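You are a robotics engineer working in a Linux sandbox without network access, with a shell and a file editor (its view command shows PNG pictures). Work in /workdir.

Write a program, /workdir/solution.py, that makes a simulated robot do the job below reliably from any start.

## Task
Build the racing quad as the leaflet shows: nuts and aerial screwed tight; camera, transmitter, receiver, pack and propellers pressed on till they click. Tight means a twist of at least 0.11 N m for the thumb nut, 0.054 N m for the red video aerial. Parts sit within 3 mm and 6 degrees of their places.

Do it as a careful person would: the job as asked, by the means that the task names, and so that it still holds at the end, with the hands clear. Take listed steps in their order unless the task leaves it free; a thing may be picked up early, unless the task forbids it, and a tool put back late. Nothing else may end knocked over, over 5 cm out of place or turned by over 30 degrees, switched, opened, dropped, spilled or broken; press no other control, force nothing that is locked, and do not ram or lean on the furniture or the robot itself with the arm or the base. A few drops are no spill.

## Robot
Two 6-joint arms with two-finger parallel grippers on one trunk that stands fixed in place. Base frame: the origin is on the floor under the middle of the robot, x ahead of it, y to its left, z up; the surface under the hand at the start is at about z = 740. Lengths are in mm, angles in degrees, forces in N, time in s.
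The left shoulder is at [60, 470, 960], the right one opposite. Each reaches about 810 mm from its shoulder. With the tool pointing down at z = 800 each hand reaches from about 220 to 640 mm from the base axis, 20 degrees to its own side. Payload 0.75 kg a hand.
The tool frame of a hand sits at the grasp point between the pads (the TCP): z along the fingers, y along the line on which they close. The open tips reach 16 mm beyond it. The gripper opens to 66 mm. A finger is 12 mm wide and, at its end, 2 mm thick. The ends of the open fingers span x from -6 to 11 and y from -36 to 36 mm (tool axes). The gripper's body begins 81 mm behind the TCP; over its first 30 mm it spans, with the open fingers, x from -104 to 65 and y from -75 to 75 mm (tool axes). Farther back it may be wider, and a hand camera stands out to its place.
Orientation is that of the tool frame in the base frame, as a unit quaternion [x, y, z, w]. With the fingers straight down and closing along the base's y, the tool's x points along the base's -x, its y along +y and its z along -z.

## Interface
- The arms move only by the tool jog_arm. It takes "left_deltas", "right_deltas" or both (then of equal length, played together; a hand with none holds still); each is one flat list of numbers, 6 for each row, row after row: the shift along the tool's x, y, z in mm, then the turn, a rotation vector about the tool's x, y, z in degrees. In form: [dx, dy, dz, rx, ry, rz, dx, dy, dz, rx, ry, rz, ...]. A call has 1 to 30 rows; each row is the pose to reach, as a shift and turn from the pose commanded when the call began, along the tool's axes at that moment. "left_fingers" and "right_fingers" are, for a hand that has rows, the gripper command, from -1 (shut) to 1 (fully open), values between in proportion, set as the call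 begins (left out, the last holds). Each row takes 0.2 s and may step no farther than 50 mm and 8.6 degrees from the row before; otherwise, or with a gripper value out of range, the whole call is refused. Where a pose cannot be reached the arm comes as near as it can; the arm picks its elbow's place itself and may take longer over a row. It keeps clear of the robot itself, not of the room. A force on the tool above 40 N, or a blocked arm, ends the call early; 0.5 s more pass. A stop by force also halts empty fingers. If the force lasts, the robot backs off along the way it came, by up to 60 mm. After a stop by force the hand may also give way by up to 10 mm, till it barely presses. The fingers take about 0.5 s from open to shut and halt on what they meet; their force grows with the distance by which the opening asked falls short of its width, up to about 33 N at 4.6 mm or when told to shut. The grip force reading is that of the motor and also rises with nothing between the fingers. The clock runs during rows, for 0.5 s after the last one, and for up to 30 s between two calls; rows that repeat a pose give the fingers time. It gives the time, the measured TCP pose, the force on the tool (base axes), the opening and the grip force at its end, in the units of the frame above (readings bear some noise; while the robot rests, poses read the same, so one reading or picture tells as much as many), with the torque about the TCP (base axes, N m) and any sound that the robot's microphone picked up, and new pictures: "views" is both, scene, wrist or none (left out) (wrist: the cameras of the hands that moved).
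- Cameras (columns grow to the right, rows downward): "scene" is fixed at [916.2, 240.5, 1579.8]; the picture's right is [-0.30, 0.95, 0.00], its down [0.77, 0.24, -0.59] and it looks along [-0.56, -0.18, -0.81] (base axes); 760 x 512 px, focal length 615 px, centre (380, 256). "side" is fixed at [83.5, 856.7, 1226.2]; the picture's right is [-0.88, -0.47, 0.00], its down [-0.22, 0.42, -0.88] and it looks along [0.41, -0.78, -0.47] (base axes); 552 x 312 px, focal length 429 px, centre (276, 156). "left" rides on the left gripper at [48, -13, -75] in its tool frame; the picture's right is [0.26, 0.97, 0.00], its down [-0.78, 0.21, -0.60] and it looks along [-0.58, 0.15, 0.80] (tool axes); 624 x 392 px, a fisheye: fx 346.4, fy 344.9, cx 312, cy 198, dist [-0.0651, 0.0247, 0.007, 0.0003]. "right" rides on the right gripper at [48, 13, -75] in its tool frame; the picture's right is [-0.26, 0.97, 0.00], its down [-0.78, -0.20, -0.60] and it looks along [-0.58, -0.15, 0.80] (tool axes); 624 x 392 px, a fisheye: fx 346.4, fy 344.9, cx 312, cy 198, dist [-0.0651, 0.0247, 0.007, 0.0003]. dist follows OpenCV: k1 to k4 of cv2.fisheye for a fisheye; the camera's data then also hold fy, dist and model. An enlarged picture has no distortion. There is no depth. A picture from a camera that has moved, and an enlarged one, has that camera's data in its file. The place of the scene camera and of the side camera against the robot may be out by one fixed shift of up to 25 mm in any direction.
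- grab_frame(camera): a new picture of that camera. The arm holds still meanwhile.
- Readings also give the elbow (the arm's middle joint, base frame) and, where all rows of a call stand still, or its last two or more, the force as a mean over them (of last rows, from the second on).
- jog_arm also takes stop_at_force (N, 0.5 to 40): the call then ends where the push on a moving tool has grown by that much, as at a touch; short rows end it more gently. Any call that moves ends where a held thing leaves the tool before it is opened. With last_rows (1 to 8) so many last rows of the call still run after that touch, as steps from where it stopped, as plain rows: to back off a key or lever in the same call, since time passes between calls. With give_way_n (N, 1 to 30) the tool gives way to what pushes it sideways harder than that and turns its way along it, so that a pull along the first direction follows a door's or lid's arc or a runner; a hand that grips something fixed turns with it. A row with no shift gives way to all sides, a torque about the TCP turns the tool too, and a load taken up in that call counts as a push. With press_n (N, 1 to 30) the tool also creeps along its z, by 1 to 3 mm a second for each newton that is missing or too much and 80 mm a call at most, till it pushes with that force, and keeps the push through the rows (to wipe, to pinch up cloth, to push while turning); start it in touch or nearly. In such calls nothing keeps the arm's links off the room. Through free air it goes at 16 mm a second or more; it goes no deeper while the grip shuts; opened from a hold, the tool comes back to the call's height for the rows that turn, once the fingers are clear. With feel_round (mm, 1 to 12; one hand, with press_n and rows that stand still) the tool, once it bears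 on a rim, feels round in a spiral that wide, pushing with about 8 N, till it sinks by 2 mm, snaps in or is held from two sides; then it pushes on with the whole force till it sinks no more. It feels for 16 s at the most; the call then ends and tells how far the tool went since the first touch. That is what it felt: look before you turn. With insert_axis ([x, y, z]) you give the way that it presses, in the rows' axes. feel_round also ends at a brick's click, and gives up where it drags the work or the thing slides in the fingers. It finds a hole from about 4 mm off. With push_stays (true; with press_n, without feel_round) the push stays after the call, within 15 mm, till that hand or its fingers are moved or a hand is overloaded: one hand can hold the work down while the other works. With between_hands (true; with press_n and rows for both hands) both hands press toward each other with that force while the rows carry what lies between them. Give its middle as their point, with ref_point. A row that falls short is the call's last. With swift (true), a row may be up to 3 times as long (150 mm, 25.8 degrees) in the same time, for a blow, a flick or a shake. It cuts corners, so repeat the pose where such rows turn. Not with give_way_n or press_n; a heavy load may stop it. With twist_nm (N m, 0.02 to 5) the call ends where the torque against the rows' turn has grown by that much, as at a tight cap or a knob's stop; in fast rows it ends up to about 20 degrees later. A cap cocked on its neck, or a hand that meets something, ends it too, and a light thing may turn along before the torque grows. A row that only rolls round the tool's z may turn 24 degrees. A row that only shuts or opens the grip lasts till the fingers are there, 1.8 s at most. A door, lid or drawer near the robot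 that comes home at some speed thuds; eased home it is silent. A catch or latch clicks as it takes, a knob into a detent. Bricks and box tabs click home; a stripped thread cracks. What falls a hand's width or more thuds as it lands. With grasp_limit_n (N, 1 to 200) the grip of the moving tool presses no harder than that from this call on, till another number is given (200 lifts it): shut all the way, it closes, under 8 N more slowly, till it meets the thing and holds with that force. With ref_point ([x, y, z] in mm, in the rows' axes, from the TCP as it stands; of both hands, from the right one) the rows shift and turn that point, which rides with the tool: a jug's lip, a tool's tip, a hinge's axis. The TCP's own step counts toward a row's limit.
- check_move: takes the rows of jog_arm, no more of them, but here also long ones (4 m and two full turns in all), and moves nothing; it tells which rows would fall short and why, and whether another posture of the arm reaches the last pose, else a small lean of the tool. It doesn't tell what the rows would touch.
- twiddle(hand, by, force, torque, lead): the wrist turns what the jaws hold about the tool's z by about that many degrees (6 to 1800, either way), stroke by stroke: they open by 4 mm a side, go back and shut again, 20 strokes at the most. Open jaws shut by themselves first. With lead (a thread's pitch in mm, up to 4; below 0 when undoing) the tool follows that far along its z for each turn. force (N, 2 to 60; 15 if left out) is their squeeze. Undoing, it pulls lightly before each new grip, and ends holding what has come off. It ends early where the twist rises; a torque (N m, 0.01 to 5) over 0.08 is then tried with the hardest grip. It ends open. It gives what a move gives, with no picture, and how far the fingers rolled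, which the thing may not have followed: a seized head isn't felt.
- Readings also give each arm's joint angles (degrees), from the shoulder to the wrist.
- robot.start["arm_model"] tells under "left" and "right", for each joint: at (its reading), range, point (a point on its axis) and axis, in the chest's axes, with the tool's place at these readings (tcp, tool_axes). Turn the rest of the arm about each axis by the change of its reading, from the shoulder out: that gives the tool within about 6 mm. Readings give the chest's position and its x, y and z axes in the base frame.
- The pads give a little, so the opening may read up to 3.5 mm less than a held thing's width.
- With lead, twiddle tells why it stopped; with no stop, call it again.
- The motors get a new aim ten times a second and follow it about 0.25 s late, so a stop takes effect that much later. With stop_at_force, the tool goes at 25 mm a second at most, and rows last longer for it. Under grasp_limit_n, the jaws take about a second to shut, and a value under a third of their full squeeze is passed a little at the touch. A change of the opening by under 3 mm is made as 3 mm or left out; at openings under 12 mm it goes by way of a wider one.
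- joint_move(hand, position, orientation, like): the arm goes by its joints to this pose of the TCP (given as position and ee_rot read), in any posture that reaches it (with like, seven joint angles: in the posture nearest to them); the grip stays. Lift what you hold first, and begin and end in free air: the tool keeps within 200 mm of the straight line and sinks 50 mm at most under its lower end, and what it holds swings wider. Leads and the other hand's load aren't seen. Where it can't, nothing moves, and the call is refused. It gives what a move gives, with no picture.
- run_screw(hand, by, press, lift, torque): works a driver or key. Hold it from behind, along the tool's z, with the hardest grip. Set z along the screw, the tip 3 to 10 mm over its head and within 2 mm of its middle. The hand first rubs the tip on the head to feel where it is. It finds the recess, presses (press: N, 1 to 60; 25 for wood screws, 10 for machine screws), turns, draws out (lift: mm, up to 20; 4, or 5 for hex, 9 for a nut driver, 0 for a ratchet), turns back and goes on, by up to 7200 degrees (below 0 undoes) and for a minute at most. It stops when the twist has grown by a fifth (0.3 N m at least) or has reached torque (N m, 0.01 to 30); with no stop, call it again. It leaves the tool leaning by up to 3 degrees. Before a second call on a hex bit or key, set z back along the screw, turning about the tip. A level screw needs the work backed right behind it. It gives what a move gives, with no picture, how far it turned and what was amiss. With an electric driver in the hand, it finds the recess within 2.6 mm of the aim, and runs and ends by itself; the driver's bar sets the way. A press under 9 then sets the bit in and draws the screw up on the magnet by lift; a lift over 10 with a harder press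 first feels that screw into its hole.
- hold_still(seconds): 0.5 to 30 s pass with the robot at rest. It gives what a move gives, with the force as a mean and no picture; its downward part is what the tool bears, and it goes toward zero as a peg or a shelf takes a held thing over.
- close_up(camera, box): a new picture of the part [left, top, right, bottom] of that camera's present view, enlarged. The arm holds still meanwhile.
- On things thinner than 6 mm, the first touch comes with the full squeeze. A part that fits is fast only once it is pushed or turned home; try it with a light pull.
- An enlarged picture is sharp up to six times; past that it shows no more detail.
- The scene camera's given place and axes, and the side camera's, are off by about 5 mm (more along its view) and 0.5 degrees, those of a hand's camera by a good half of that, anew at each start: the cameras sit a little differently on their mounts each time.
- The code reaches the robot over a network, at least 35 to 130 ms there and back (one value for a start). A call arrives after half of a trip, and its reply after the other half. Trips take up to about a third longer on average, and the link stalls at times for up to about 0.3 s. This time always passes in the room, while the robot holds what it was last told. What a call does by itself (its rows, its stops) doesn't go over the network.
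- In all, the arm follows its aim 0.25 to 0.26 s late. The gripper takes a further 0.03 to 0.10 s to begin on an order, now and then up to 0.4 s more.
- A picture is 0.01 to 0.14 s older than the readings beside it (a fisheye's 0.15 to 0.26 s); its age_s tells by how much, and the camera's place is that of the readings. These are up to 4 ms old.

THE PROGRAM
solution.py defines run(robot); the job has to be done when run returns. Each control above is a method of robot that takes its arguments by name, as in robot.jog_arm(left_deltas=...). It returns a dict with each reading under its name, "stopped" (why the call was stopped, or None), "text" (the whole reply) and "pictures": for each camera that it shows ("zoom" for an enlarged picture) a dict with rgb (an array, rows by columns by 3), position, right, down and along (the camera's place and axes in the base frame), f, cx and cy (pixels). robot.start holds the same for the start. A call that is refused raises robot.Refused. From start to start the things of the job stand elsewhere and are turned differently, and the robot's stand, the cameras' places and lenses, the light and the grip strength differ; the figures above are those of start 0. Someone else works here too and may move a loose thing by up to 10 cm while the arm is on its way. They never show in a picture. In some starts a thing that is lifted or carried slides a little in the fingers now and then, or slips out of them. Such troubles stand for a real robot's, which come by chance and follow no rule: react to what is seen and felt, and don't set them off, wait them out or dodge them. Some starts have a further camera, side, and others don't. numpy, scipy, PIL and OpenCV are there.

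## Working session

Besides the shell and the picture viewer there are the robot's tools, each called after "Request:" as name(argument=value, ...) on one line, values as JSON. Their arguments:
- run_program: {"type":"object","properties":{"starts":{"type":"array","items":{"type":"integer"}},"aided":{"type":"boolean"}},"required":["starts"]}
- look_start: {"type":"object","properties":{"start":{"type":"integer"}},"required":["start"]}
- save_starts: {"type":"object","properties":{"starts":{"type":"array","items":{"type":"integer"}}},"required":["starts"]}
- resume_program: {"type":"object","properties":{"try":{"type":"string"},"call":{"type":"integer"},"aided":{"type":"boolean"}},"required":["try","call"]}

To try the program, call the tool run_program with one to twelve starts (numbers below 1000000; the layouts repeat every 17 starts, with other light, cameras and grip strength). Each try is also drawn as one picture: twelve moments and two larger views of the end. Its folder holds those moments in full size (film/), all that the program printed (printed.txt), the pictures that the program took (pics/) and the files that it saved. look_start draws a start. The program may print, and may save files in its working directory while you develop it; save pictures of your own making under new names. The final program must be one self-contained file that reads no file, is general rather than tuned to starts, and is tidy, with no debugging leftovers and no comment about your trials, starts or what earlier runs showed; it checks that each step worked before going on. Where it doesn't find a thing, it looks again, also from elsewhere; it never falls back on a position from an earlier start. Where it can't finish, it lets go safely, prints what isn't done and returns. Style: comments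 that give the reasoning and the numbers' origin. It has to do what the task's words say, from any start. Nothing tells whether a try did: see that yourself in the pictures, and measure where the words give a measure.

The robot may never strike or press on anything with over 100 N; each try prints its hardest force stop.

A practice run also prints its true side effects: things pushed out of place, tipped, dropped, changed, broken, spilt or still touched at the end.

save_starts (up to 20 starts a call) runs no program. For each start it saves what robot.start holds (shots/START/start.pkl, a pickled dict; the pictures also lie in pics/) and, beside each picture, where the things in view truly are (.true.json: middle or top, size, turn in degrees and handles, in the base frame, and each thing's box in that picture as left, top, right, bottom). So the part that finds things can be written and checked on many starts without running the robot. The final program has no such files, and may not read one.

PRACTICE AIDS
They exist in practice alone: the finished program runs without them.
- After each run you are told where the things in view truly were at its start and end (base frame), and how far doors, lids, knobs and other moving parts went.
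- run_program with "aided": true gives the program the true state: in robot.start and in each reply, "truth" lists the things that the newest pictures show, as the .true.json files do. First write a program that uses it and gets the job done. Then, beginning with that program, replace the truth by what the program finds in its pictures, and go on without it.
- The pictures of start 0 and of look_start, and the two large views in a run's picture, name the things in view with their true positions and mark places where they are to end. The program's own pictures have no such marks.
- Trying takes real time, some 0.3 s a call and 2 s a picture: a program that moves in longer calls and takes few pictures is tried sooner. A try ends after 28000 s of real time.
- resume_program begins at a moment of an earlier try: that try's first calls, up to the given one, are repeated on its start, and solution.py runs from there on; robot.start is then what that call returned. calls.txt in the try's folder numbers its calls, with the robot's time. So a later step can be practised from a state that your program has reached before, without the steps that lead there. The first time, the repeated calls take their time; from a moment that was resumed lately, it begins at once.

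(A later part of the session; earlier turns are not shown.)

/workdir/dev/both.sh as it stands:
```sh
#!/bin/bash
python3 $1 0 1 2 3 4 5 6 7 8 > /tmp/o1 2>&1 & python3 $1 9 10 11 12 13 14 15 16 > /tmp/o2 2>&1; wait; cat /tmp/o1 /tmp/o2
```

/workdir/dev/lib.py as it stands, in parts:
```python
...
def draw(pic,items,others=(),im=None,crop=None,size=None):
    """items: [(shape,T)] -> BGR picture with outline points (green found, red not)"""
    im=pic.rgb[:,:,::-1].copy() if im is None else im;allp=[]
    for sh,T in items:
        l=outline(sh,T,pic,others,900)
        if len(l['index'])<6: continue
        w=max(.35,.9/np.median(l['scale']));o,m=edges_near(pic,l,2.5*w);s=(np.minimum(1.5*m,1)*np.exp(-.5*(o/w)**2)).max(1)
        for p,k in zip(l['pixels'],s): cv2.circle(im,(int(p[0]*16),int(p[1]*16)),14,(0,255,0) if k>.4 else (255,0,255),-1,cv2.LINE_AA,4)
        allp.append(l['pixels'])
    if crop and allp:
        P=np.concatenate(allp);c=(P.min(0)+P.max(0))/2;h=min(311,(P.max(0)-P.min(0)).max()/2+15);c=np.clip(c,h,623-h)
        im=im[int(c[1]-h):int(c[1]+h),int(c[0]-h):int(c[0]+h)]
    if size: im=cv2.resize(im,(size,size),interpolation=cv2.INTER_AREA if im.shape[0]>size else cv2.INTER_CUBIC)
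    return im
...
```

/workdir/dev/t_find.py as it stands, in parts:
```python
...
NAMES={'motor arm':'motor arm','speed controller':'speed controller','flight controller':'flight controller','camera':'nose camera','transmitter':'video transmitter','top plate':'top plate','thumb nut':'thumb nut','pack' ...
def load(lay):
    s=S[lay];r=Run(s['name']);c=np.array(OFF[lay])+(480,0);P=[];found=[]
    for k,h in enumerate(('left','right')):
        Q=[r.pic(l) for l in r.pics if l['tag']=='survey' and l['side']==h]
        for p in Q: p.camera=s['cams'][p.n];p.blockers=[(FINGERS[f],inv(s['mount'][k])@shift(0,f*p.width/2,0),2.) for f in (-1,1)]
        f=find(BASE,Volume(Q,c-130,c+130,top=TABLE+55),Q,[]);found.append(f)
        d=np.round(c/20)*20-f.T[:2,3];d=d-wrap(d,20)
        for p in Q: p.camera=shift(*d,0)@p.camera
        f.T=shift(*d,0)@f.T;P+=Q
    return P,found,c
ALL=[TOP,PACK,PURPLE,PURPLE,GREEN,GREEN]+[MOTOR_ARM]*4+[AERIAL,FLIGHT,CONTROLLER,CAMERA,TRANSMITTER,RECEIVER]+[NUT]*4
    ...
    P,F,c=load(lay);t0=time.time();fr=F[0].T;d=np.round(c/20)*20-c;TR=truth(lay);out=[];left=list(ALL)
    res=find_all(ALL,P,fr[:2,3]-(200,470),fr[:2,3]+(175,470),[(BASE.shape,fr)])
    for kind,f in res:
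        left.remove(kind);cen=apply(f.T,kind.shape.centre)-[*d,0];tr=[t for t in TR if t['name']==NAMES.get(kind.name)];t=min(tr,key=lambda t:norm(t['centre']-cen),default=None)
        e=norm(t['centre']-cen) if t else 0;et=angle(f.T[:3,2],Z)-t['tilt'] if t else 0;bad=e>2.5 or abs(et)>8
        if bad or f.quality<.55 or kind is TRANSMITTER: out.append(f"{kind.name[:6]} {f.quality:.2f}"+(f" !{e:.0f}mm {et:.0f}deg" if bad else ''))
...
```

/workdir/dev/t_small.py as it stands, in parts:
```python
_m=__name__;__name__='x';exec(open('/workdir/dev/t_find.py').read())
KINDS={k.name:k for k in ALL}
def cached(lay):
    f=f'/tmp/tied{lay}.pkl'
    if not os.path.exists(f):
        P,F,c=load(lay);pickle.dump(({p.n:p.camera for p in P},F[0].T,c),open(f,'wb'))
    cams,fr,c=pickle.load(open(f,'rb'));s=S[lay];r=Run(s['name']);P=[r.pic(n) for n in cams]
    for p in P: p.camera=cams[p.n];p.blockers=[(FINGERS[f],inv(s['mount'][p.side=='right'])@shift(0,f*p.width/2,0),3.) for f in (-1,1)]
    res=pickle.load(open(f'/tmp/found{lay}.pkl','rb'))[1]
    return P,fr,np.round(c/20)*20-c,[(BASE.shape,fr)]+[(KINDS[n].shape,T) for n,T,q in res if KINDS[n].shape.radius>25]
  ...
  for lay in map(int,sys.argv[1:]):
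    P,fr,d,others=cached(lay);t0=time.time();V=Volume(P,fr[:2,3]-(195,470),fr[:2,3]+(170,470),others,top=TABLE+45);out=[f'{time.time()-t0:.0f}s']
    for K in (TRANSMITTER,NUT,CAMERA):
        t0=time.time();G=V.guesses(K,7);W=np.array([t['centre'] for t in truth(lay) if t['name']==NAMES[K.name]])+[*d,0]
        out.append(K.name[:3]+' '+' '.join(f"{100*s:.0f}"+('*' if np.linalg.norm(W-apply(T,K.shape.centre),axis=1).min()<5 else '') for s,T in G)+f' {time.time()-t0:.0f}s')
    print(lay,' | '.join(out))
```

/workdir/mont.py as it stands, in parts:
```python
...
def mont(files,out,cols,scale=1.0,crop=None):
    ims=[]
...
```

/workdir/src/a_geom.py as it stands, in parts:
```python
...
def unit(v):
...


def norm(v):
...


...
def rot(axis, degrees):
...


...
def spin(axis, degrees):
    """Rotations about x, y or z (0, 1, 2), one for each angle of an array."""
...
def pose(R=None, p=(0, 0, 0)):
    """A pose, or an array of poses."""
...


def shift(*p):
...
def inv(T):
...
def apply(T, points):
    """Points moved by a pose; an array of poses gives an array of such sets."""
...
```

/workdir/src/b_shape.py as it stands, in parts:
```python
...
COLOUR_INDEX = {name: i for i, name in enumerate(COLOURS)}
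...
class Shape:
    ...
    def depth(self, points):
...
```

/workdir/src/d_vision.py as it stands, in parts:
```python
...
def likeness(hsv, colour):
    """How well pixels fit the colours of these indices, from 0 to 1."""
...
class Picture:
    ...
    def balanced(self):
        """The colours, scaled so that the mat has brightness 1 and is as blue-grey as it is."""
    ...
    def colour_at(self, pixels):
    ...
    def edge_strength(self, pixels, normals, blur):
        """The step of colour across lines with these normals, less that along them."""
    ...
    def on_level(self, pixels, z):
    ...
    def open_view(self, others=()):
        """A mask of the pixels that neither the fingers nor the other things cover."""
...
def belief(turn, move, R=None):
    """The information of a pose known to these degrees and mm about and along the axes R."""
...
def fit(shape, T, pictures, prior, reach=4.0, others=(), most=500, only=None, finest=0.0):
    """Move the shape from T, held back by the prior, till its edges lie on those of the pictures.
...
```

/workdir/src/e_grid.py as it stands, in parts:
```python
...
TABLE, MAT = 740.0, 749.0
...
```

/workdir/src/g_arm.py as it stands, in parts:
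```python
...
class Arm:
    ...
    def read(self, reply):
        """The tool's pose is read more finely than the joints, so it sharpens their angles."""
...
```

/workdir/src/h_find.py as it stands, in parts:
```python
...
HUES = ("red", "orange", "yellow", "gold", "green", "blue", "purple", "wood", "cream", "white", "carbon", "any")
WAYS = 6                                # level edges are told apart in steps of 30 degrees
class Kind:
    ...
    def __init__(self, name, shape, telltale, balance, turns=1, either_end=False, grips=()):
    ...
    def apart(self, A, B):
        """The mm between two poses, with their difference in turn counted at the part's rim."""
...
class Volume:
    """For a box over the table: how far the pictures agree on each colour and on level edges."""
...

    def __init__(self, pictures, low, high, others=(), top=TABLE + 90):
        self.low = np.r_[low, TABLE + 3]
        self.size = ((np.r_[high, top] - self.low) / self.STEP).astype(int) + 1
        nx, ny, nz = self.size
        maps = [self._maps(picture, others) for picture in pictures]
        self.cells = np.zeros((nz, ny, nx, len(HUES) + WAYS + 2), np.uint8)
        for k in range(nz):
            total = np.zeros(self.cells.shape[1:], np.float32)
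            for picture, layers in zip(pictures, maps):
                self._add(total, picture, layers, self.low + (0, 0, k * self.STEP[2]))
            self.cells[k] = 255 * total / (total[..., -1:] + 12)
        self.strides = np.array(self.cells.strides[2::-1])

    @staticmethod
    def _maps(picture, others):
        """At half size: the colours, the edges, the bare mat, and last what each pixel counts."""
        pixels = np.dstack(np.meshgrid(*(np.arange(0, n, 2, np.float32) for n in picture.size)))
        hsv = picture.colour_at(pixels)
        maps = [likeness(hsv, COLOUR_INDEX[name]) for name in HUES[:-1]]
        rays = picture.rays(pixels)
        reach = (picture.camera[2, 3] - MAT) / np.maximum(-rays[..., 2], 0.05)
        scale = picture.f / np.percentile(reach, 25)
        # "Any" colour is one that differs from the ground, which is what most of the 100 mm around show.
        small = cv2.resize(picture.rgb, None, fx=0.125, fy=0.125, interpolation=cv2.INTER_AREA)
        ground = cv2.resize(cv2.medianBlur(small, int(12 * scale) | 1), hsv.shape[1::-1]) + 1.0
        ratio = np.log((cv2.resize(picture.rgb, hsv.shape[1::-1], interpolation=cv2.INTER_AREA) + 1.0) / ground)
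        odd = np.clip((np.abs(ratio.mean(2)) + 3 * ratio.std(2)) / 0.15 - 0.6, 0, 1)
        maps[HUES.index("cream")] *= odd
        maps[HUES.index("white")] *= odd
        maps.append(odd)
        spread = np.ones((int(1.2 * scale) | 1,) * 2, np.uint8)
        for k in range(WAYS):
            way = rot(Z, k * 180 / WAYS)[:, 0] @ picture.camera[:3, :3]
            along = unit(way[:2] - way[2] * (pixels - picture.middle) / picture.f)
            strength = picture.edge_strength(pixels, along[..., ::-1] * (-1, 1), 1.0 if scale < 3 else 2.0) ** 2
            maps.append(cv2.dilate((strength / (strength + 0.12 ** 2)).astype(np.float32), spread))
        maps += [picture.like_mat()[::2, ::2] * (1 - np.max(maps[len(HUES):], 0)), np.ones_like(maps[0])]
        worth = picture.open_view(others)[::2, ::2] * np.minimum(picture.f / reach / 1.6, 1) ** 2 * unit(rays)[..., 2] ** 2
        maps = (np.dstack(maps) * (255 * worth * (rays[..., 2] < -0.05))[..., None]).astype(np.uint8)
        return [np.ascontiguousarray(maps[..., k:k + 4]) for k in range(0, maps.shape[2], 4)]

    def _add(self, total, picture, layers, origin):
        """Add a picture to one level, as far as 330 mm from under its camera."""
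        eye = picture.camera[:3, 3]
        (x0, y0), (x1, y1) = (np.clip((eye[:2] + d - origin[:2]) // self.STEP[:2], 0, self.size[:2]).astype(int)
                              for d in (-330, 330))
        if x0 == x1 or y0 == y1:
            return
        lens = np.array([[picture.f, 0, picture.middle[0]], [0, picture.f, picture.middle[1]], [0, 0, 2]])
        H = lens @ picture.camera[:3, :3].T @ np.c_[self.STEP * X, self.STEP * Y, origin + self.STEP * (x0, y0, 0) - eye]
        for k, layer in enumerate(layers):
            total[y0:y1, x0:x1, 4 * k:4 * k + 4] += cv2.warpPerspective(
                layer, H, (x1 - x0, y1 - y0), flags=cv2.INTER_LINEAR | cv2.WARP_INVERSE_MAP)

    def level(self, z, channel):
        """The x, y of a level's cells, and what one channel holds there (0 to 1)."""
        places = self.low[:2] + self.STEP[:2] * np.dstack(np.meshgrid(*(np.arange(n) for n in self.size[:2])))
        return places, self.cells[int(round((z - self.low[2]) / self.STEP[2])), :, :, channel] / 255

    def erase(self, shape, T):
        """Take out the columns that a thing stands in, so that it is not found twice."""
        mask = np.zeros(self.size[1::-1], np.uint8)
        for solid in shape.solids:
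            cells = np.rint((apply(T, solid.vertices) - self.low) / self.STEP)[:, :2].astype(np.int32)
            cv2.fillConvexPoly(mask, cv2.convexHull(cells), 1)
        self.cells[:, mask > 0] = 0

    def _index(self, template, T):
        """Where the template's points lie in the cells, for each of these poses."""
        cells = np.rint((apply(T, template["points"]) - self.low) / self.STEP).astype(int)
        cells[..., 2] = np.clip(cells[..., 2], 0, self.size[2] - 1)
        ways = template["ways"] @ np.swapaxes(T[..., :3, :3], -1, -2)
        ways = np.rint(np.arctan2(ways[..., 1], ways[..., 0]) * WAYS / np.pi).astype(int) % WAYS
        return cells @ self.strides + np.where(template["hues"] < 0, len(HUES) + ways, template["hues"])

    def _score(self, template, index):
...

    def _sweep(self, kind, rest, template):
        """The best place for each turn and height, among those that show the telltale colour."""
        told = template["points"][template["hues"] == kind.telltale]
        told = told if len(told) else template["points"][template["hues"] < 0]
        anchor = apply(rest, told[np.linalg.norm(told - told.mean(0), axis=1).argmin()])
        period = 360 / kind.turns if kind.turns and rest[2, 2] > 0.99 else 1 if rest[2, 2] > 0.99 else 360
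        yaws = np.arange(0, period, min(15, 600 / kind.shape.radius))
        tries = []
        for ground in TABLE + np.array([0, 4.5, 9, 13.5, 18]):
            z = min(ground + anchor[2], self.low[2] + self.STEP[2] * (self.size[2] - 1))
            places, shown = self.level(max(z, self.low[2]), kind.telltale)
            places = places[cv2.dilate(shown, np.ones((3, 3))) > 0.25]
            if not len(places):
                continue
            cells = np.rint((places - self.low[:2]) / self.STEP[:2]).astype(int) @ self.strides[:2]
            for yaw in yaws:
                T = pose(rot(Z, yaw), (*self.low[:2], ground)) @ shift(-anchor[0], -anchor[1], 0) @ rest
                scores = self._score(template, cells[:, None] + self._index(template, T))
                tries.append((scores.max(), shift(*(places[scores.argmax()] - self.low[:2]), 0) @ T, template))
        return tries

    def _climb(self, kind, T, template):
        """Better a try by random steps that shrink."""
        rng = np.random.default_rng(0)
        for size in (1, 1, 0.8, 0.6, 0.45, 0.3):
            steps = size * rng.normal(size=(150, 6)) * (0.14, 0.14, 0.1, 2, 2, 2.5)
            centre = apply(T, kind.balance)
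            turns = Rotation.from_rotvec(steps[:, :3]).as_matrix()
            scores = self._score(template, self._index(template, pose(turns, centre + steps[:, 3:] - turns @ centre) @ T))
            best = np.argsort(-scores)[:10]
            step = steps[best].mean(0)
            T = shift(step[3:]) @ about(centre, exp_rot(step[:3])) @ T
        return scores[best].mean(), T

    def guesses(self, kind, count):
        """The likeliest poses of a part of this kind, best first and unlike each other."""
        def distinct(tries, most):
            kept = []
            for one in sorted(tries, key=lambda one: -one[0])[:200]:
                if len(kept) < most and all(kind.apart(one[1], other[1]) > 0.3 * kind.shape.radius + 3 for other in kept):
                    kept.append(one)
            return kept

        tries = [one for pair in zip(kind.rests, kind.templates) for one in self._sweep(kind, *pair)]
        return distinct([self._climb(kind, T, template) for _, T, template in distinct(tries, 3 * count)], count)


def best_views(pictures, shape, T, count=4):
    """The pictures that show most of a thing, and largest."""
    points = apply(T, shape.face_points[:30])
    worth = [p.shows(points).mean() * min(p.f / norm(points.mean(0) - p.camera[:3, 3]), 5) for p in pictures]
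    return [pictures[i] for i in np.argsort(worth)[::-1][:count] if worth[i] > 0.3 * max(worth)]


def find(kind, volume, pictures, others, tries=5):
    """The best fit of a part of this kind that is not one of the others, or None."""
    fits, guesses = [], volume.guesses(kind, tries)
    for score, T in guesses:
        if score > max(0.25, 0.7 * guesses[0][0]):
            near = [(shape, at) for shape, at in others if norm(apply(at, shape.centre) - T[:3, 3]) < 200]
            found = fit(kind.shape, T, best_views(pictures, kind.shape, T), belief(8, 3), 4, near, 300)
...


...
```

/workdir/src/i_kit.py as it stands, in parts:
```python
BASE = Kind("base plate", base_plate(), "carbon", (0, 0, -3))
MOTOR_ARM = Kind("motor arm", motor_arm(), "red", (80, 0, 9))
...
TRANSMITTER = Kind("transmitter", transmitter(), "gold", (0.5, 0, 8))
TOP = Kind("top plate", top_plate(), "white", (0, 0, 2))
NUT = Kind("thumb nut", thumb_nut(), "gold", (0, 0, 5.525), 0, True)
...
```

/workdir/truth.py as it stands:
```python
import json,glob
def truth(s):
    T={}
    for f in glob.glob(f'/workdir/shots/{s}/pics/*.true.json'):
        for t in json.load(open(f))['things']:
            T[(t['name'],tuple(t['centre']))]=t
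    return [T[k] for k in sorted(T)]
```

View /workdir/pics/m.png

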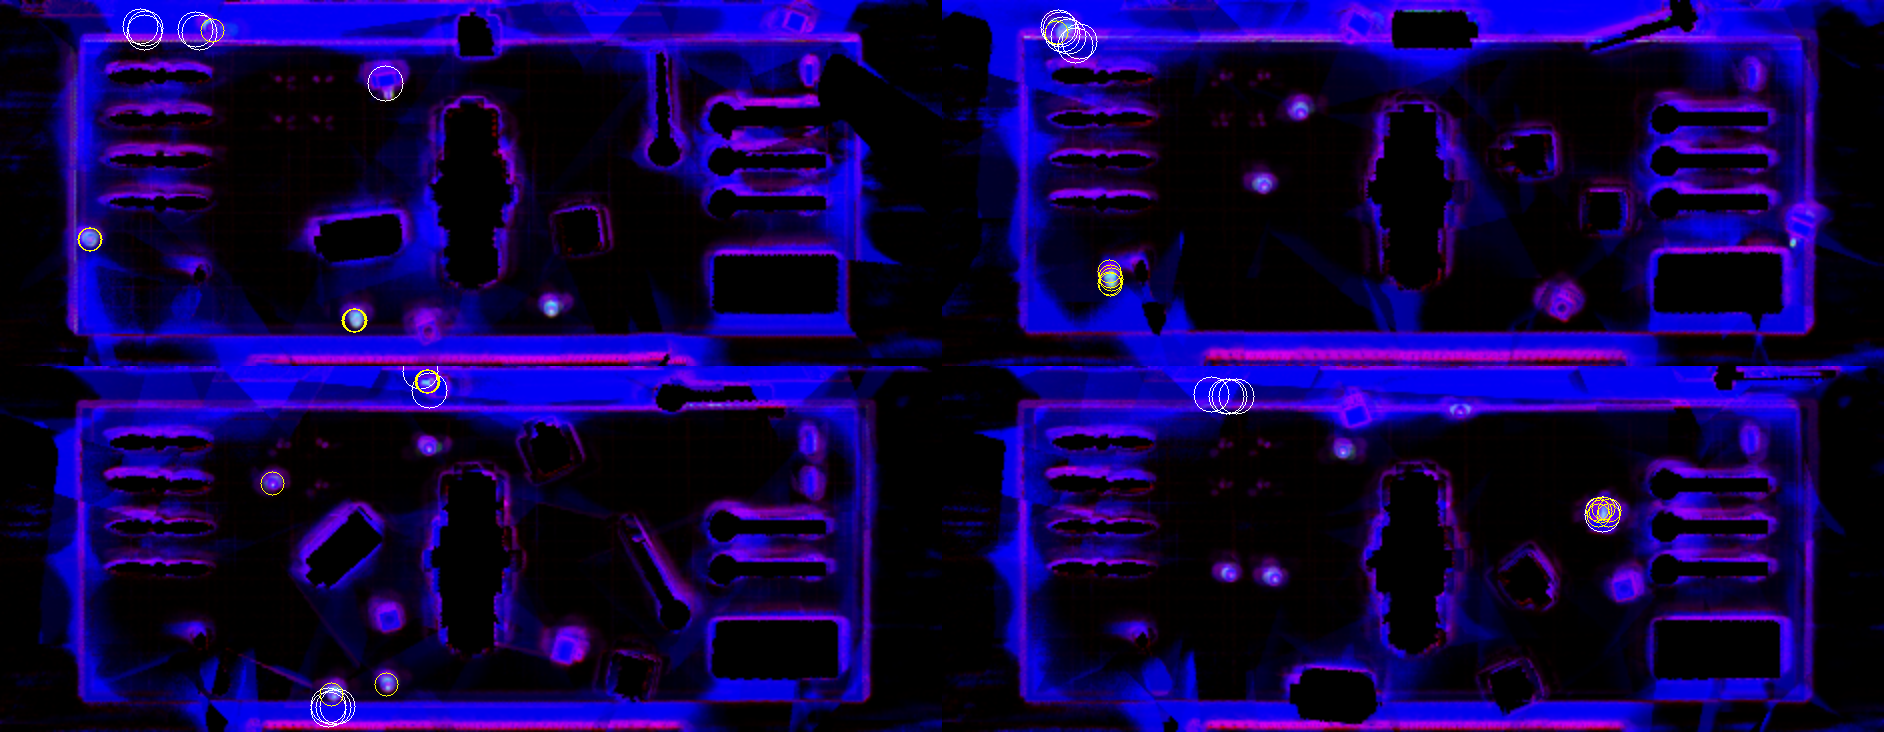

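```bash
cd /workdir && python3 - <<'E'
s=open('/workdir/src/h_find.py').read()
s=s.replace('''    def __init__(self, pictures, low, high, others=(), top=TABLE + 90):
''','''    def __init__(self, pictures, low, high, on_mat, others=(), top=TABLE + 90):
''').replace("maps = [self._maps(picture, others) for picture in pictures]","maps = [self._maps(picture, on_mat, others) for picture in pictures]")
a=s.index('    @staticmethod\n    def _maps');b=s.index('    def _add(')
s=s[:a]+'''    @staticmethod
    def _oddness(rgb, mat, wood, blur):
        """How much each pixel differs from the ground around it, be that mat or wood."""
        tone, odd = np.log(rgb + 0.03), np.ones(mat.shape, np.float32)
        for ground in (g for g in (mat, wood) if g.sum() > 50):
            around = np.median(tone[ground][::7], axis=0)
            for tolerance in (0.3, 0.12, 0):
                off = tone - around
                miss = np.abs(off.mean(2)) + 3 * off.std(2)
                plain = (ground & (miss < tolerance)).astype(np.float32)
                around = around + cv2.blur(off * plain[..., None], (blur, blur)) \\
                    / (cv2.blur(plain, (blur, blur)) + 0.02)[..., None]
            odd[ground] = np.clip(miss / 0.15 - 0.6, 0, 1)[ground]
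        return odd

    def _maps(self, picture, on_mat, others):
        """At half size: the colours, the edges, the bare mat, and last what each pixel counts."""
        pixels = np.dstack(np.meshgrid(*(np.arange(0, n, 2, np.float32) for n in picture.size)))
        rays, hsv = picture.rays(pixels), picture.colour_at(pixels)
        reach = (picture.camera[2, 3] - MAT) / np.maximum(-rays[..., 2], 0.05)
        scale = picture.f / np.percentile(reach, 25)
        seen = (picture.open_view(others)[::2, ::2] > 0) & (rays[..., 2] < -0.05)
        floor = picture.on_level(pixels, MAT)
        mat = on_mat(floor)
        near = (floor[..., :2] > self.low[:2] - 10).all(-1) & (likeness(hsv, COLOUR_INDEX["wood"]) > 0.1)
        odd = self._oddness(picture.balanced[::2, ::2], seen & mat, seen & ~mat & near, int(40 * scale))
        maps = [likeness(hsv, COLOUR_INDEX[name]) * (odd if name in ("cream", "white", "wood") else 1) for name in HUES[:-1]]
        maps.append(odd)
        spread = np.ones((int(1.2 * scale) | 1,) * 2, np.uint8)
        for k in range(WAYS):
            way = rot(Z, k * 180 / WAYS)[:, 0] @ picture.camera[:3, :3]
            along = unit(way[:2] - way[2] * (pixels - picture.middle) / picture.f)
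            strength = picture.edge_strength(pixels, along[..., ::-1] * (-1, 1), 1.0 if scale < 3 else 2.0) ** 2
            maps.append(cv2.dilate((strength / (strength + 0.12 ** 2)).astype(np.float32), spread))
        maps += [mat * (1 - odd), np.ones_like(odd)]
        worth = seen * np.minimum(picture.f / reach / 1.6, 1) ** 2 * unit(rays)[..., 2] ** 2
        maps = (np.dstack(maps) * (255 * worth)[..., None]).astype(np.uint8)
        return [np.ascontiguousarray(maps[..., k:k + 4]) for k in range(0, maps.shape[2], 4)]

'''+s[b:]
a=s.index('    def erase(');b=s.index('    def _index(')
s=s[:a]+s[b:]
a=s.index('    def _sweep(');b=s.index('    def _climb(')
s=s[:a]+'''    def _sweep(self, kind, rest, template, cells):
        """The best tries of all turns and heights that put the telltale colour on one of these cells."""
        told = template["points"][template["hues"] == kind.telltale]
        told = told if len(told) else template["points"]
        x, y, _ = apply(rest, told[np.linalg.norm(told - told.mean(0), axis=1).argmin()])
        period = 360 if rest[2, 2] < 0.99 else 360 / kind.turns if kind.turns else 1
        yaws, grounds = np.meshgrid(np.arange(0, period, min(15, 600 / kind.shape.radius)), TABLE + 4.5 * np.arange(5))
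        T = pose(spin(2, yaws.ravel()), self.low * (1, 1, 0) + grounds.reshape(-1, 1) * Z) @ shift(-x, -y, 0) @ rest
        scores = self._score(template, (cells @ self.strides[:2])[:, None, None] + self._index(template, T))
        return [(scores[:, k].max(), shift(*cells[scores[:, k].argmax()] * self.STEP[:2], 0) @ T[k], template)
                for k in np.argsort(-scores.max(0))[:12]]

'''+s[b:]
a=s.index('    def guesses(');b=s.index('def best_views')
s=s[:a]+'''    def guesses(self, kind, places, each=4):
        """For the likeliest patches of the kind's telltale colour, some unlike poses each, best first."""
        def distinct(tries, most):
            kept = []
            for one in sorted(tries, key=lambda one: -one[0]):
                if len(kept) < most and all(kind.apart(one[1], other[1]) > 0.3 * kind.shape.radius + 3 for other in kept):
                    kept.append(one)
            return kept

        shown = self.cells[..., kind.telltale].max(0)
        count, labels = cv2.connectedComponents(cv2.dilate((shown > 85).astype(np.uint8), np.ones((3, 3))))
        patches = []
        for label in sorted(range(1, count), key=lambda label: -int(shown[labels == label].max()))[:30]:
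            cells = np.argwhere(labels == label)[:, ::-1]
            chance = np.random.default_rng(0).random(len(cells)) * shown[labels == label]
            cells = cells[np.argsort(-chance)[:120]]
            tries = [one for pair in zip(kind.rests, kind.templates) for one in self._sweep(kind, *pair, cells)]
            patches.append(distinct(tries, 2 * each))
        patches = sorted(patches, key=lambda tries: -tries[0][0])[:places]
        return [distinct([self._climb(kind, T, template) for _, T, template in tries], each) for tries in patches]


'''+s[b:]
open('/workdir/src/h_find.py','w').write(s)
s=open('dev/t_small.py').read()
s=s.replace("fr[:2,3]+(170,470),others","fr[:2,3]+(170,470),ONMAT(fr[:2,3]),others").replace("G=V.guesses(K,7);","G=V.guesses(K,6 if K is NUT else 4);")
s=s.replace("""f"{100*s:.0f}"+('*' if np.linalg.norm(W-apply(T,K.shape.centre),axis=1).min()<5 else '') for s,T in G)""","""f"{100*g[0][0]:.0f}"+''.join(str(i) for i,(s,T) in enumerate(g) if np.linalg.norm(W-apply(T,K.shape.centre),axis=1).min()<5)[:1].join('()').replace('()','').replace('(0)','*') for g in G)""").replace("(TRANSMITTER,NUT,CAMERA)","(TRANSMITTER,NUT,CAMERA,RECEIVER)")
open('dev/t_small.py','w').write(s)
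s=open('dev/t_find.py').read()
s=s.replace("def load(","ONMAT=lambda c:(lambda p:(np.abs(p[...,:2]-c)<(150,390)).all(-1))\ndef load(")
open('dev/t_find.py','w').write(s)
E
dev/both.sh dev/t_small.py
```

```text
0 3s | tra 67 72* 63 52 0s | thu 60* 57* 56* 54* 43 46 0s | cam 65* 16 0s | rec 63* 61 42 44 0s
1 3s | tra 75* 54 59 63 1s | thu 59* 57* 54 60* 59 45 0s | cam 77* 26 27 19 0s | rec 62 68* 62 43 0s
2 3s | tra 72* 57 48 52 0s | thu 56* 56* 54* 54* 52 29 0s | cam 75* 19 0s | rec 73* 47 39 41 0s
3 3s | tra 72* 45 41 35 0s | thu 57 53* 51* 49* 48* 23 0s | cam 75* 20 19 23 0s | rec 74* 46 45 43 0s
4 3s | tra 64* 58 52 48 0s | thu 53* 52* 50* 45 38 36 0s | cam 75* 0s | rec 72* 45 39 39 0s
5 3s | tra 64 60(1) 60 57 0s | thu 57* 56* 53* 53* 42 38 0s | cam 70(2) 45 18 18 0s | rec 71* 46 41 41 0s
6 3s | tra 68* 53 47 54 0s | thu 58* 52* 49 50* 47* 36 0s | cam 73* 20 22 20 0s | rec 51 57 49 40 0s
7 3s | tra 66* 52 53 42 0s | thu 62* 51* 49* 52* 50 46 0s | cam 73* 33 20 0s | rec 58 37 49 37 0s
8 3s | tra 76* 49 53 59 0s | thu 59 57* 60* 51* 49* 42 0s | cam 63* 18 20 17 0s | rec 76* 62 46 45 0s
9 3s | tra 73 69 68* 66 0s | thu 65* 58(1) 55* 53* 39 52 0s | cam 73* 21 20 22 0s | rec 69* 40 36 37 0s
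10 3s | tra 69* 57 51 51 0s | thu 57* 55* 53 54* 54* 48 0s | cam 74(2) 20 20 14 0s | rec 74* 51 42 50 0s
11 3s | tra 69* 57 50 49 0s | thu 63* 57* 56* 56 49* 35 0s | cam 76* 27 0s | rec 61* 61 39 35 0s
12 3s | tra 75 60 65 54 0s | thu 54 51* 51* 49* 48* 41 0s | cam 72* 14 16 0s | rec 74* 50 41 34 0s
13 3s | tra 69* 54 51 50 0s | thu 53* 58* 52* 49* 45 38 0s | cam 71* 22 21 19 0s | rec 75* 41 48 42 0s
14 3s | tra 57* 59 43 42 0s | thu 54* 50* 50* 43(3) 38 32 0s | cam 71* 16 18 18 0s | rec 74* 45 43 46 0s
15 3s | tra 67* 61 52 52 0s | thu 59* 54 56* 65* 52* 35 0s | cam 72* 23 18 21 0s | rec 70* 44 40 35 0s
16 3s | tra 68(1) 58 57 48 0s | thu 58* 54* 52* 52* 46 40 0s | cam 77* 15 14 0s | rec 75* 47 40 39 0s
```

```bash
cd /workdir && python3 - <<'E'
s=open('/workdir/src/h_find.py').read()
a=s.index('def find(kind')
s=s[:a]+'''def overlaps(shape, T, others):
    points = apply(T, shape.face_points[:100])
    return any((other.depth(apply(inv(at), points)) < -1).mean() > 0.05 for other, at in others)


def nearby(shape, T, others, reach=80):
    centre = apply(T, shape.centre)
    return [(other, at) for other, at in others if norm(apply(at, other.centre) - centre) < reach + other.radius]


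def best_fit(kind, guesses, pictures, others):
    """The best fit from these guesses at one place, if there is a likely one."""
    fits = []
    for T in guesses:
        near = nearby(kind.shape, T, others)
        found = fit(kind.shape, T, best_views(pictures, kind.shape, T), belief(8, 3), 4, near, 300)
        found.T = max((found.T @ like for like in kind.likes), key=lambda T: round(T[2, 2], 3))
        if found.quality > 0.42 and not overlaps(kind.shape, found.T, near):
            fits.append(found)
    # A part seldom lies on its back, so one that looks much the same either way up is taken as upright.
    return max(fits, key=lambda found: found.quality + 0.04 * np.trunc(1.25 * found.T[2, 2]), default=None)


def find_all(kinds, pictures, low, high, on_mat, others):
    """Pairs of kind and fit for as many of these parts as the pictures show within a box.

    Large parts come first and are then masked, since they smear their colour far around.
    """
    found, others, wanted = [], list(others), list(kinds)
    for least in (25, 0, 0):
        now = collections.Counter(kind for kind in wanted if kind.shape.radius > least)
        if not now:
            continue
        volume, fits = Volume(pictures, low, high, on_mat, others), []
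        for kind, count in now.items():
            places = volume.guesses(kind, count + 3)
            enough = 0.65 * max((tries[0][0] for tries in places), default=0)
            fits += [(kind, best_fit(kind, [T for score, T in tries if score > max(enough, 0.85 * tries[0][0])],
                                     pictures, others)) for tries in places]
        for kind, one in sorted((pair for pair in fits if pair[1]), key=lambda pair: -pair[1].quality):
            if kind in wanted and not overlaps(kind.shape, one.T, nearby(kind.shape, one.T, others)):
                wanted.remove(kind)
                found.append((kind, one))
                others.append((kind.shape, one.T))
    return found


'''
open('/workdir/src/h_find.py','w').write(s)
s=open('dev/t_find.py').read()
s=s.replace("f=find(BASE,Volume(Q,c-130,c+130,top=TABLE+55),Q,[])","f=find_all([BASE],Q,c-130,c+130,ONMAT(c),[])[0][1]").replace("fr[:2,3]-(200,470),fr[:2,3]+(175,470),","fr[:2,3]-(195,470),fr[:2,3]+(172,470),ONMAT(fr[:2,3]),").replace("/2,0),2.)","/2,0),3.)")
s=s.replace("e=norm(t['centre']-cen) if t else 0;et=","e=norm(t['centre']-cen) if t else 0;et=").replace("bad=e>2.5 or abs(et)>8","bad=e>2.5 or abs(et)>8 and kind is not NUT")
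open('dev/t_find.py','w').write(s)
E
dev/both.sh dev/t_find.py
```

```text
Traceback (most recent call last):
  File "/workdir/dev/t_find.py", line 20, in <module>
    P,F,c=load(lay);t0=time.time();fr=F[0].T;d=np.round(c/20)*20-c;TR=truth(lay);out=[];left=list(ALL)
          ~~~~^^^^^
  File "/workdir/dev/t_find.py", line 12, in load
    f=find_all([BASE],Q,c-130,c+130,ONMAT(c),[])[0][1];found.append(f)
      ~~~~~~~~~~~~~~~~~~~~~~~~~~~~~~~~~~~~~~~~~~^^^
IndexError: list index out of range
9 speed  0.55, motor  0.52, transm 0.56 MISSING [] 21
10 top pl 0.54 !9mm -0deg, camera 0.65 !9mm 1deg, transm 0.57 MISSING ['motor arm'] 20
11 speed  0.50, transm 0.56, camera 0.50 !5mm -72deg, thumb  0.52 MISSING ['top plate', 'motor arm'] 22
12 pack 0.58 !10mm 2deg, speed  0.50 MISSING ['transmitter'] 19
13 transm 0.50 !4mm 3deg, purple 0.44, top pl 0.61 !3mm 4deg MISSING [] 21
14 speed  0.55, receiv 0.68 !1mm 174deg, transm 0.45 MISSING ['thumb nut', 'thumb nut'] 19
15 speed  0.47, transm 0.53 MISSING [] 16
16 speed  0.53, transm 0.58 MISSING [] 21
```

```bash
cd /workdir && python3 - <<'E'
s=open('/workdir/src/h_find.py').read()
a=s.index('    def _sweep(');b=s.index('    def _climb(')
s=s[:a]+'''    def _sweep(self, kind, rest, template, patch):
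        """The best tries of all turns and heights that put the telltale colour on a patch of cells."""
        told = template["points"][template["hues"] == kind.telltale]
        told = told if len(told) else template["points"]
        x, y, z = apply(rest, told[np.linalg.norm(told - told.mean(0), axis=1).argmin()])
        period = 360 if rest[2, 2] < 0.99 else 360 / kind.turns if kind.turns else 1
        turned = pose(spin(2, np.arange(0, period, min(15, 500 / kind.shape.radius)))) @ shift(-x, -y, 0) @ rest
        tries = []
        for ground in TABLE + 4.5 * np.arange(5):
            shown = self.cells[self._level(ground + z), patch[:, 1], patch[:, 0], kind.telltale]
            cells = patch[shown >= 0.4 * shown.max()]
            cells = cells[::len(cells) // 500 + 1]
            T = shift(*self.low[:2], ground) @ turned
            scores = self._score(template, (cells @ self.strides[:2])[:, None, None] + self._index(template, T))
            tries += [(scores[:, k].max(), shift(*cells[scores[:, k].argmax()] * self.STEP[:2], 0) @ T[k], template)
                      for k in np.argsort(-scores.max(0))[:4]]
        return tries

'''+s[b:]
s=s.replace('''            cells = np.argwhere(labels == label)[:, ::-1]
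            chance = np.random.default_rng(0).random(len(cells)) * shown[labels == label]
            cells = cells[np.argsort(-chance)[:120]]
''','''            cells = np.argwhere(labels == label)[:, ::-1]
''')
s=s.replace('''        return places, self.cells[int(round((z - self.low[2]) / self.STEP[2])), :, :, channel] / 255
''','''        return places, self.cells[self._level(z), :, :, channel] / 255

    def _level(self, z):
        return int(np.clip(round((z - self.low[2]) / self.STEP[2]), 0, self.size[2] - 1))
''')
open('/workdir/src/h_find.py','w').write(s)
E
sed -i 's/top_plate(), "white"/top_plate(), "orange"/; s/base_plate(), "carbon"/base_plate(), "red"/' src/i_kit.py;  dev/both.sh dev/t_find.py
```

```text
0 transm 0.59 MISSING [] 17
1 transm 0.54, thumb  0.52 MISSING ['speed controller'] 27
2 transm 0.56 MISSING ['motor arm'] 24
3 speed  0.49, transm 0.57 MISSING ['motor arm'] 29
4 speed  0.49, receiv 0.65 !1mm 179deg, camera 0.53 !2mm -73deg, transm 0.45 MISSING ['thumb nut'] 27
5 pack 0.61 !10mm 1deg, motor  0.55, camera 0.65 !1mm -54deg, transm 0.46 MISSING ['speed controller'] 27
6 speed  0.53, thumb  0.54, camera 0.50 !3mm -46deg, transm 0.50 MISSING ['motor arm'] 22
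7 flight 0.50, receiv 0.64 !1mm 176deg, transm 0.55, thumb  0.43 MISSING [] 17
8 speed  0.54, transm 0.60 MISSING ['thumb nut'] 22
9 speed  0.55, motor  0.52, transm 0.56, thumb  0.47 MISSING [] 22
10 transm 0.57, camera 0.56 !3mm -50deg MISSING ['motor arm'] 24
11 speed  0.50, transm 0.57, camera 0.51 !1mm -67deg, thumb  0.52 MISSING ['motor arm', 'thumb nut'] 24
12 speed  0.50 MISSING ['transmitter'] 28
13 transm 0.50 !4mm 3deg MISSING [] 27
14 speed  0.55, receiv 0.67 !1mm 174deg, transm 0.45 MISSING ['thumb nut', 'thumb nut', 'thumb nut'] 25
15 speed  0.47, transm 0.52 MISSING [] 18
16 speed  0.53, transm 0.58 MISSING [] 23
```

```bash
cd /workdir && cat > dev/t_miss.py <<'E'
__name__='y';exec(open('/workdir/dev/t_small.py').read())
ims=[]
for a in sys.argv[1:]:
    lay,nm=a.split(':');lay=int(lay);P,fr,d,_=cached(lay);res=pickle.load(open(f'/tmp/found{lay}.pkl','rb'))[1];K=next(k for k in ALL if k.name.startswith(nm))
    W=np.array([t['centre'] for t in truth(lay) if t['name']==NAMES[K.name]])+[*d,0];have=[apply(T,K.shape.centre) for n,T,q in res if n==K.name]
    w=max(W,key=lambda w:min([norm(w-h) for h in have]+[99]));others=[(BASE.shape,fr)]+[(KINDS[n].shape,T) for n,T,q in res if norm(apply(T,KINDS[n].shape.centre)-w)>12]
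    V=Volume(P,w[:2]-K.shape.radius-15,w[:2]+K.shape.radius+15,ONMAT(fr[:2,3]),others);G=V.guesses(K,1);print(a,w-[*fr[:2,3],0]);F=[]
    for s,T in (G[0] if G else []):
        B=best_views(P,K.shape,T);f=fit(K.shape,T,B,belief(8,3),4,nearby(K.shape,T,others),300);F.append(f)
        print('  ',round(s,2),(apply(T,K.shape.centre)-w).round(1),T[:3,2].round(2),'->',(apply(f.T,K.shape.centre)-w).round(1),f.T[:3,2].round(2),round(f.edges,2),round(f.colours,2),round(f.length),len(B))
    T=max(F,key=lambda f:f.quality).T if F else shift(w-K.shape.centre)
    ims+=[draw(p,[(K.shape,T)],crop=1,size=200) for p in (best_views(P,K.shape,T)*4)[:4]]
mont(ims,'pics/m.png',8)
E
sed -i 's/int(p\[1\]\*16)),14,/int(p[1]*16)),7,/' dev/lib.py; python3 dev/t_miss.py 2:motor 3:motor 11:motor 4:thumb 8:thumb 14:thumb 12:trans 4:cam 10:cam 5:pack
```

```text
2:motor [173.87 375.11 761.  ]
   0.66 [1.3 2.1 0.3] [0.2  0.06 0.98] -> [1.4 1.8 0.6] [ 0.18 -0.01  0.98] 0.55 0.81 1539 4
   0.52 [ 4.9 -1.2 -6.3] [ 0.15 -0.61  0.78] -> [ 3.3 -2.5 -3. ] [ 0.1  -0.61  0.78] 0.22 0.47 1513 4
   0.46 [  3.8   8.1 -10.4] [0.12 0.8  0.58] -> [ 3.5  7.9 -6.6] [0.16 0.66 0.73] 0.19 0.43 1444 4
   0.42 [-82.7   2.6   5.4] [-0.18 -0.07  0.98] -> [-83.5   2.    5.2] [-0.15  0.02  0.99] 0.16 0.39 2116 4
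3:motor [-190.03  355.02  750.  ]
   0.66 [-1.8  1.4 -0.2] [-1.   -0.01 -0.07] -> [-0.8  1.5 -0.5] [-0.99 -0.02 -0.17] 0.46 0.61 1168 4
   0.56 [-3.8  1.9 -1.2] [-0.87 -0.11 -0.48] -> [-1.4  2.4 -5.9] [-0.87 -0.17 -0.46] 0.17 0.45 1255 4
   0.55 [-1.4  2.1  4. ] [-0.95  0.03  0.3 ] -> [-2.2  1.9  6.5] [-0.96 -0.05  0.28] 0.2 0.41 1491 4
   0.5 [-2.3  1.4 11.7] [-0.84  0.14  0.53] -> [-2.6 -0.2  9. ] [-0.86  0.12  0.5 ] 0.17 0.41 1315 4
11:motor [-76.13 296.15 768.  ]
   0.69 [-0.7  0.3  0.6] [ 0.01 -0.01  1.  ] -> [-0.3  0.9  0.3] [ 0.   -0.01  1.  ] 0.52 0.69 1703 4
   0.56 [-2.8  0.6 -2.7] [-0.53 -0.01  0.85] -> [-2.   0.9  1. ] [-0.23  0.02  0.97] 0.46 0.66 1582 4
   0.54 [ 2.1  1.  -0.6] [0.47 0.06 0.88] -> [0.  1.2 0.9] [0.07 0.01 1.  ] 0.52 0.74 1694 4
   0.51 [  1.2  -1.5 -10.5] [0.62 0.03 0.78] -> [-0.1 -0.9 -9.2] [0.46 0.04 0.89] 0.23 0.4 1788 4
4:thumb [-120.19  -95.89  754.  ]
   0.45 [-0.5  0.6 -8. ] [-1.   -0.07  0.06] -> [  0.5   1.1 -11.8] [-0.99 -0.05  0.11] 0.16 0.11 161 3
   0.44 [ 0.7 -0.1 -3.4] [ 0.01 -1.   -0.01] -> [-0.5 -0.   0. ] [ 0.08 -0.99  0.09] 0.34 0.09 122 2
   0.44 [-2.6 -1.3 -3.8] [ 0.87  0.48 -0.07] -> [-0.2  0.3 -1.9] [ 0.87  0.48 -0.09] 0.3 0.27 159 3
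   0.42 [-2.6 -0.3 -2.2] [-0.98 -0.1  -0.17] -> [ 0.1  0.5 -1.1] [-0.96 -0.11 -0.25] 0.3 0.31 117 2
8:thumb [-161.14  -87.91  745.  ]
   0.52 [ 0.  -1.2  0.6] [-0.08  0.16  0.98] -> [-0.3 -0.4  0. ] [-0.01  0.01  1.  ] 0.82 0.77 240 4
   0.51 [ 1.3 -2.2 -4.3] [ 0.08 -0.99  0.15] -> [ 0.1 -0.8 -1.1] [ 0.11 -0.99 -0.01] 0.29 0.1 234 4
   0.51 [ 1.9 -1.  -4.4] [-0.99  0.01  0.12] -> [ 0.  -0.3 -3.8] [-0.98 -0.07  0.17] 0.31 0.43 191 4
   0.43 [ 0.9 -5.5  7.5] [ 0.09 -1.   -0.02] -> [ 0.1 -4.1  6.2] [ 0.13 -0.94 -0.31] 0.44 0.2 206 4
14:thumb [-130.15  -54.64  754.  ]
   0.49 [-0.6  1.9 -3.2] [-0.99 -0.11  0.03] -> [-1.2  1.  -0.7] [-0.95 -0.3  -0.05] 0.31 0.36 135 2
   0.49 [-0.3 -0.1 -0.6] [-0.02  0.14  0.99] -> [-0.6 -0.1  0.2] [-0.02  0.05  1.  ] 0.72 0.51 145 2
   0.47 [-2.2 -1.  -4.5] [-0.98  0.1   0.17] -> [-2.  -0.4 -2. ] [-0.96  0.06  0.29] 0.34 0.53 138 2
   0.46 [-2.3 -0.9 -3.7] [ 0.8   0.58 -0.13] -> [-1.4  0.6 -0.8] [ 0.79  0.61 -0.08] 0.33 0.42 139 2
12:trans [-174.02  -36.88  752.  ]
   0.68 [-1.9  0.5 -0.7] [ 0.02 -1.    0.  ] -> [-1.   0.5 -1. ] [-0.01 -1.   -0.02] 0.5 0.61 224 2
   0.65 [-6.1  0.2 -0.5] [ 0.09 -1.   -0.03] -> [-4.4  1.7 -2. ] [ 0.06 -0.99 -0.13] 0.36 0.68 277 2
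   0.63 [-4.5  0.2  2.2] [-0.05 -1.    0.  ] -> [-4.7 -0.6  0.6] [ 0.08 -0.99  0.11] 0.37 0.46 279 2
   0.63 [-20.   -3.8  -7. ] [ 0.65 -0.05 -0.76] -> [-20.7  -4.6  -8.4] [ 0.59 -0.03 -0.8 ] 0.22 0.07 338 3
4:cam [-162.19 -115.89  753.  ]
   0.73 [-0.9 -1.  -2.5] [-0.34 -0.31  0.89] -> [-0.3 -0.9 -1.7] [-0.4  -0.11  0.91] 0.41 0.87 278 2
   0.71 [-2.1 -2.   4.8] [-0.33 -0.15  0.93] -> [-1.9 -0.9  3.2] [-0.43  0.09  0.9 ] 0.39 0.83 283 2
   0.63 [-3.3 -0.2 -4. ] [-0.76 -0.2   0.62] -> [-1.3 -1.4 -7.7] [-0.87 -0.22  0.44] 0.33 0.77 271 2
   0.61 [-2.7 -0.3 -2.3] [ 0.17 -0.97  0.19] -> [-1.3  0.3 -0.7] [ 0.23 -0.96  0.12] 0.67 0.9 293 2
10:cam [137.95 170.83 758.  ]
   0.74 [-6.   5.1  2.1] [-0.62  0.33  0.71] -> [-2.5  2.6  1.2] [-0.56  0.61  0.56] 0.24 0.87 485 4
   0.73 [-1.   2.6 -4.3] [-0.58  0.4   0.71] -> [-2.3  2.8 -2. ] [-0.46  0.56  0.69] 0.28 0.91 508 4
   0.69 [ 1.8 -0.6 -1.3] [ 0.56 -0.23  0.8 ] -> [-0.  -0.4 -3.2] [ 0.55 -0.33  0.77] 0.44 0.89 442 4
   0.66 [8.5 0.7 5.7] [ 0.6  -0.14  0.79] -> [ 8.3 -0.9  3.5] [ 0.64 -0.38  0.67] 0.17 0.5 536 4
5:pack [   2.88 -152.82  762.  ]
   0.66 [-7.5 -5.9 -2.2] [-0.01 -0.03 -1.  ] -> [-8.2 -5.6 -0.5] [ 0.02  0.01 -1.  ] 0.55 0.67 1118 4
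   0.62 [ 0.8 -0.7 -1.3] [-0.01  0.03  1.  ] -> [ 0.5 -0.6 -0.2] [-0.01 -0.    1.  ] 0.63 0.57 1470 4
   0.61 [ 0.3 -0.2 -1.9] [-0.01  0.01 -1.  ] -> [ 0.5 -0.6 -0.1] [ 0.01  0.02 -1.  ] 0.67 0.54 1010 4
   0.57 [-8.1 -5.3 -1.2] [-0.   -0.01  1.  ] -> [-8.1 -5.7 -0.2] [-0.   -0.01  1.  ] 0.6 0.66 1680 4
```

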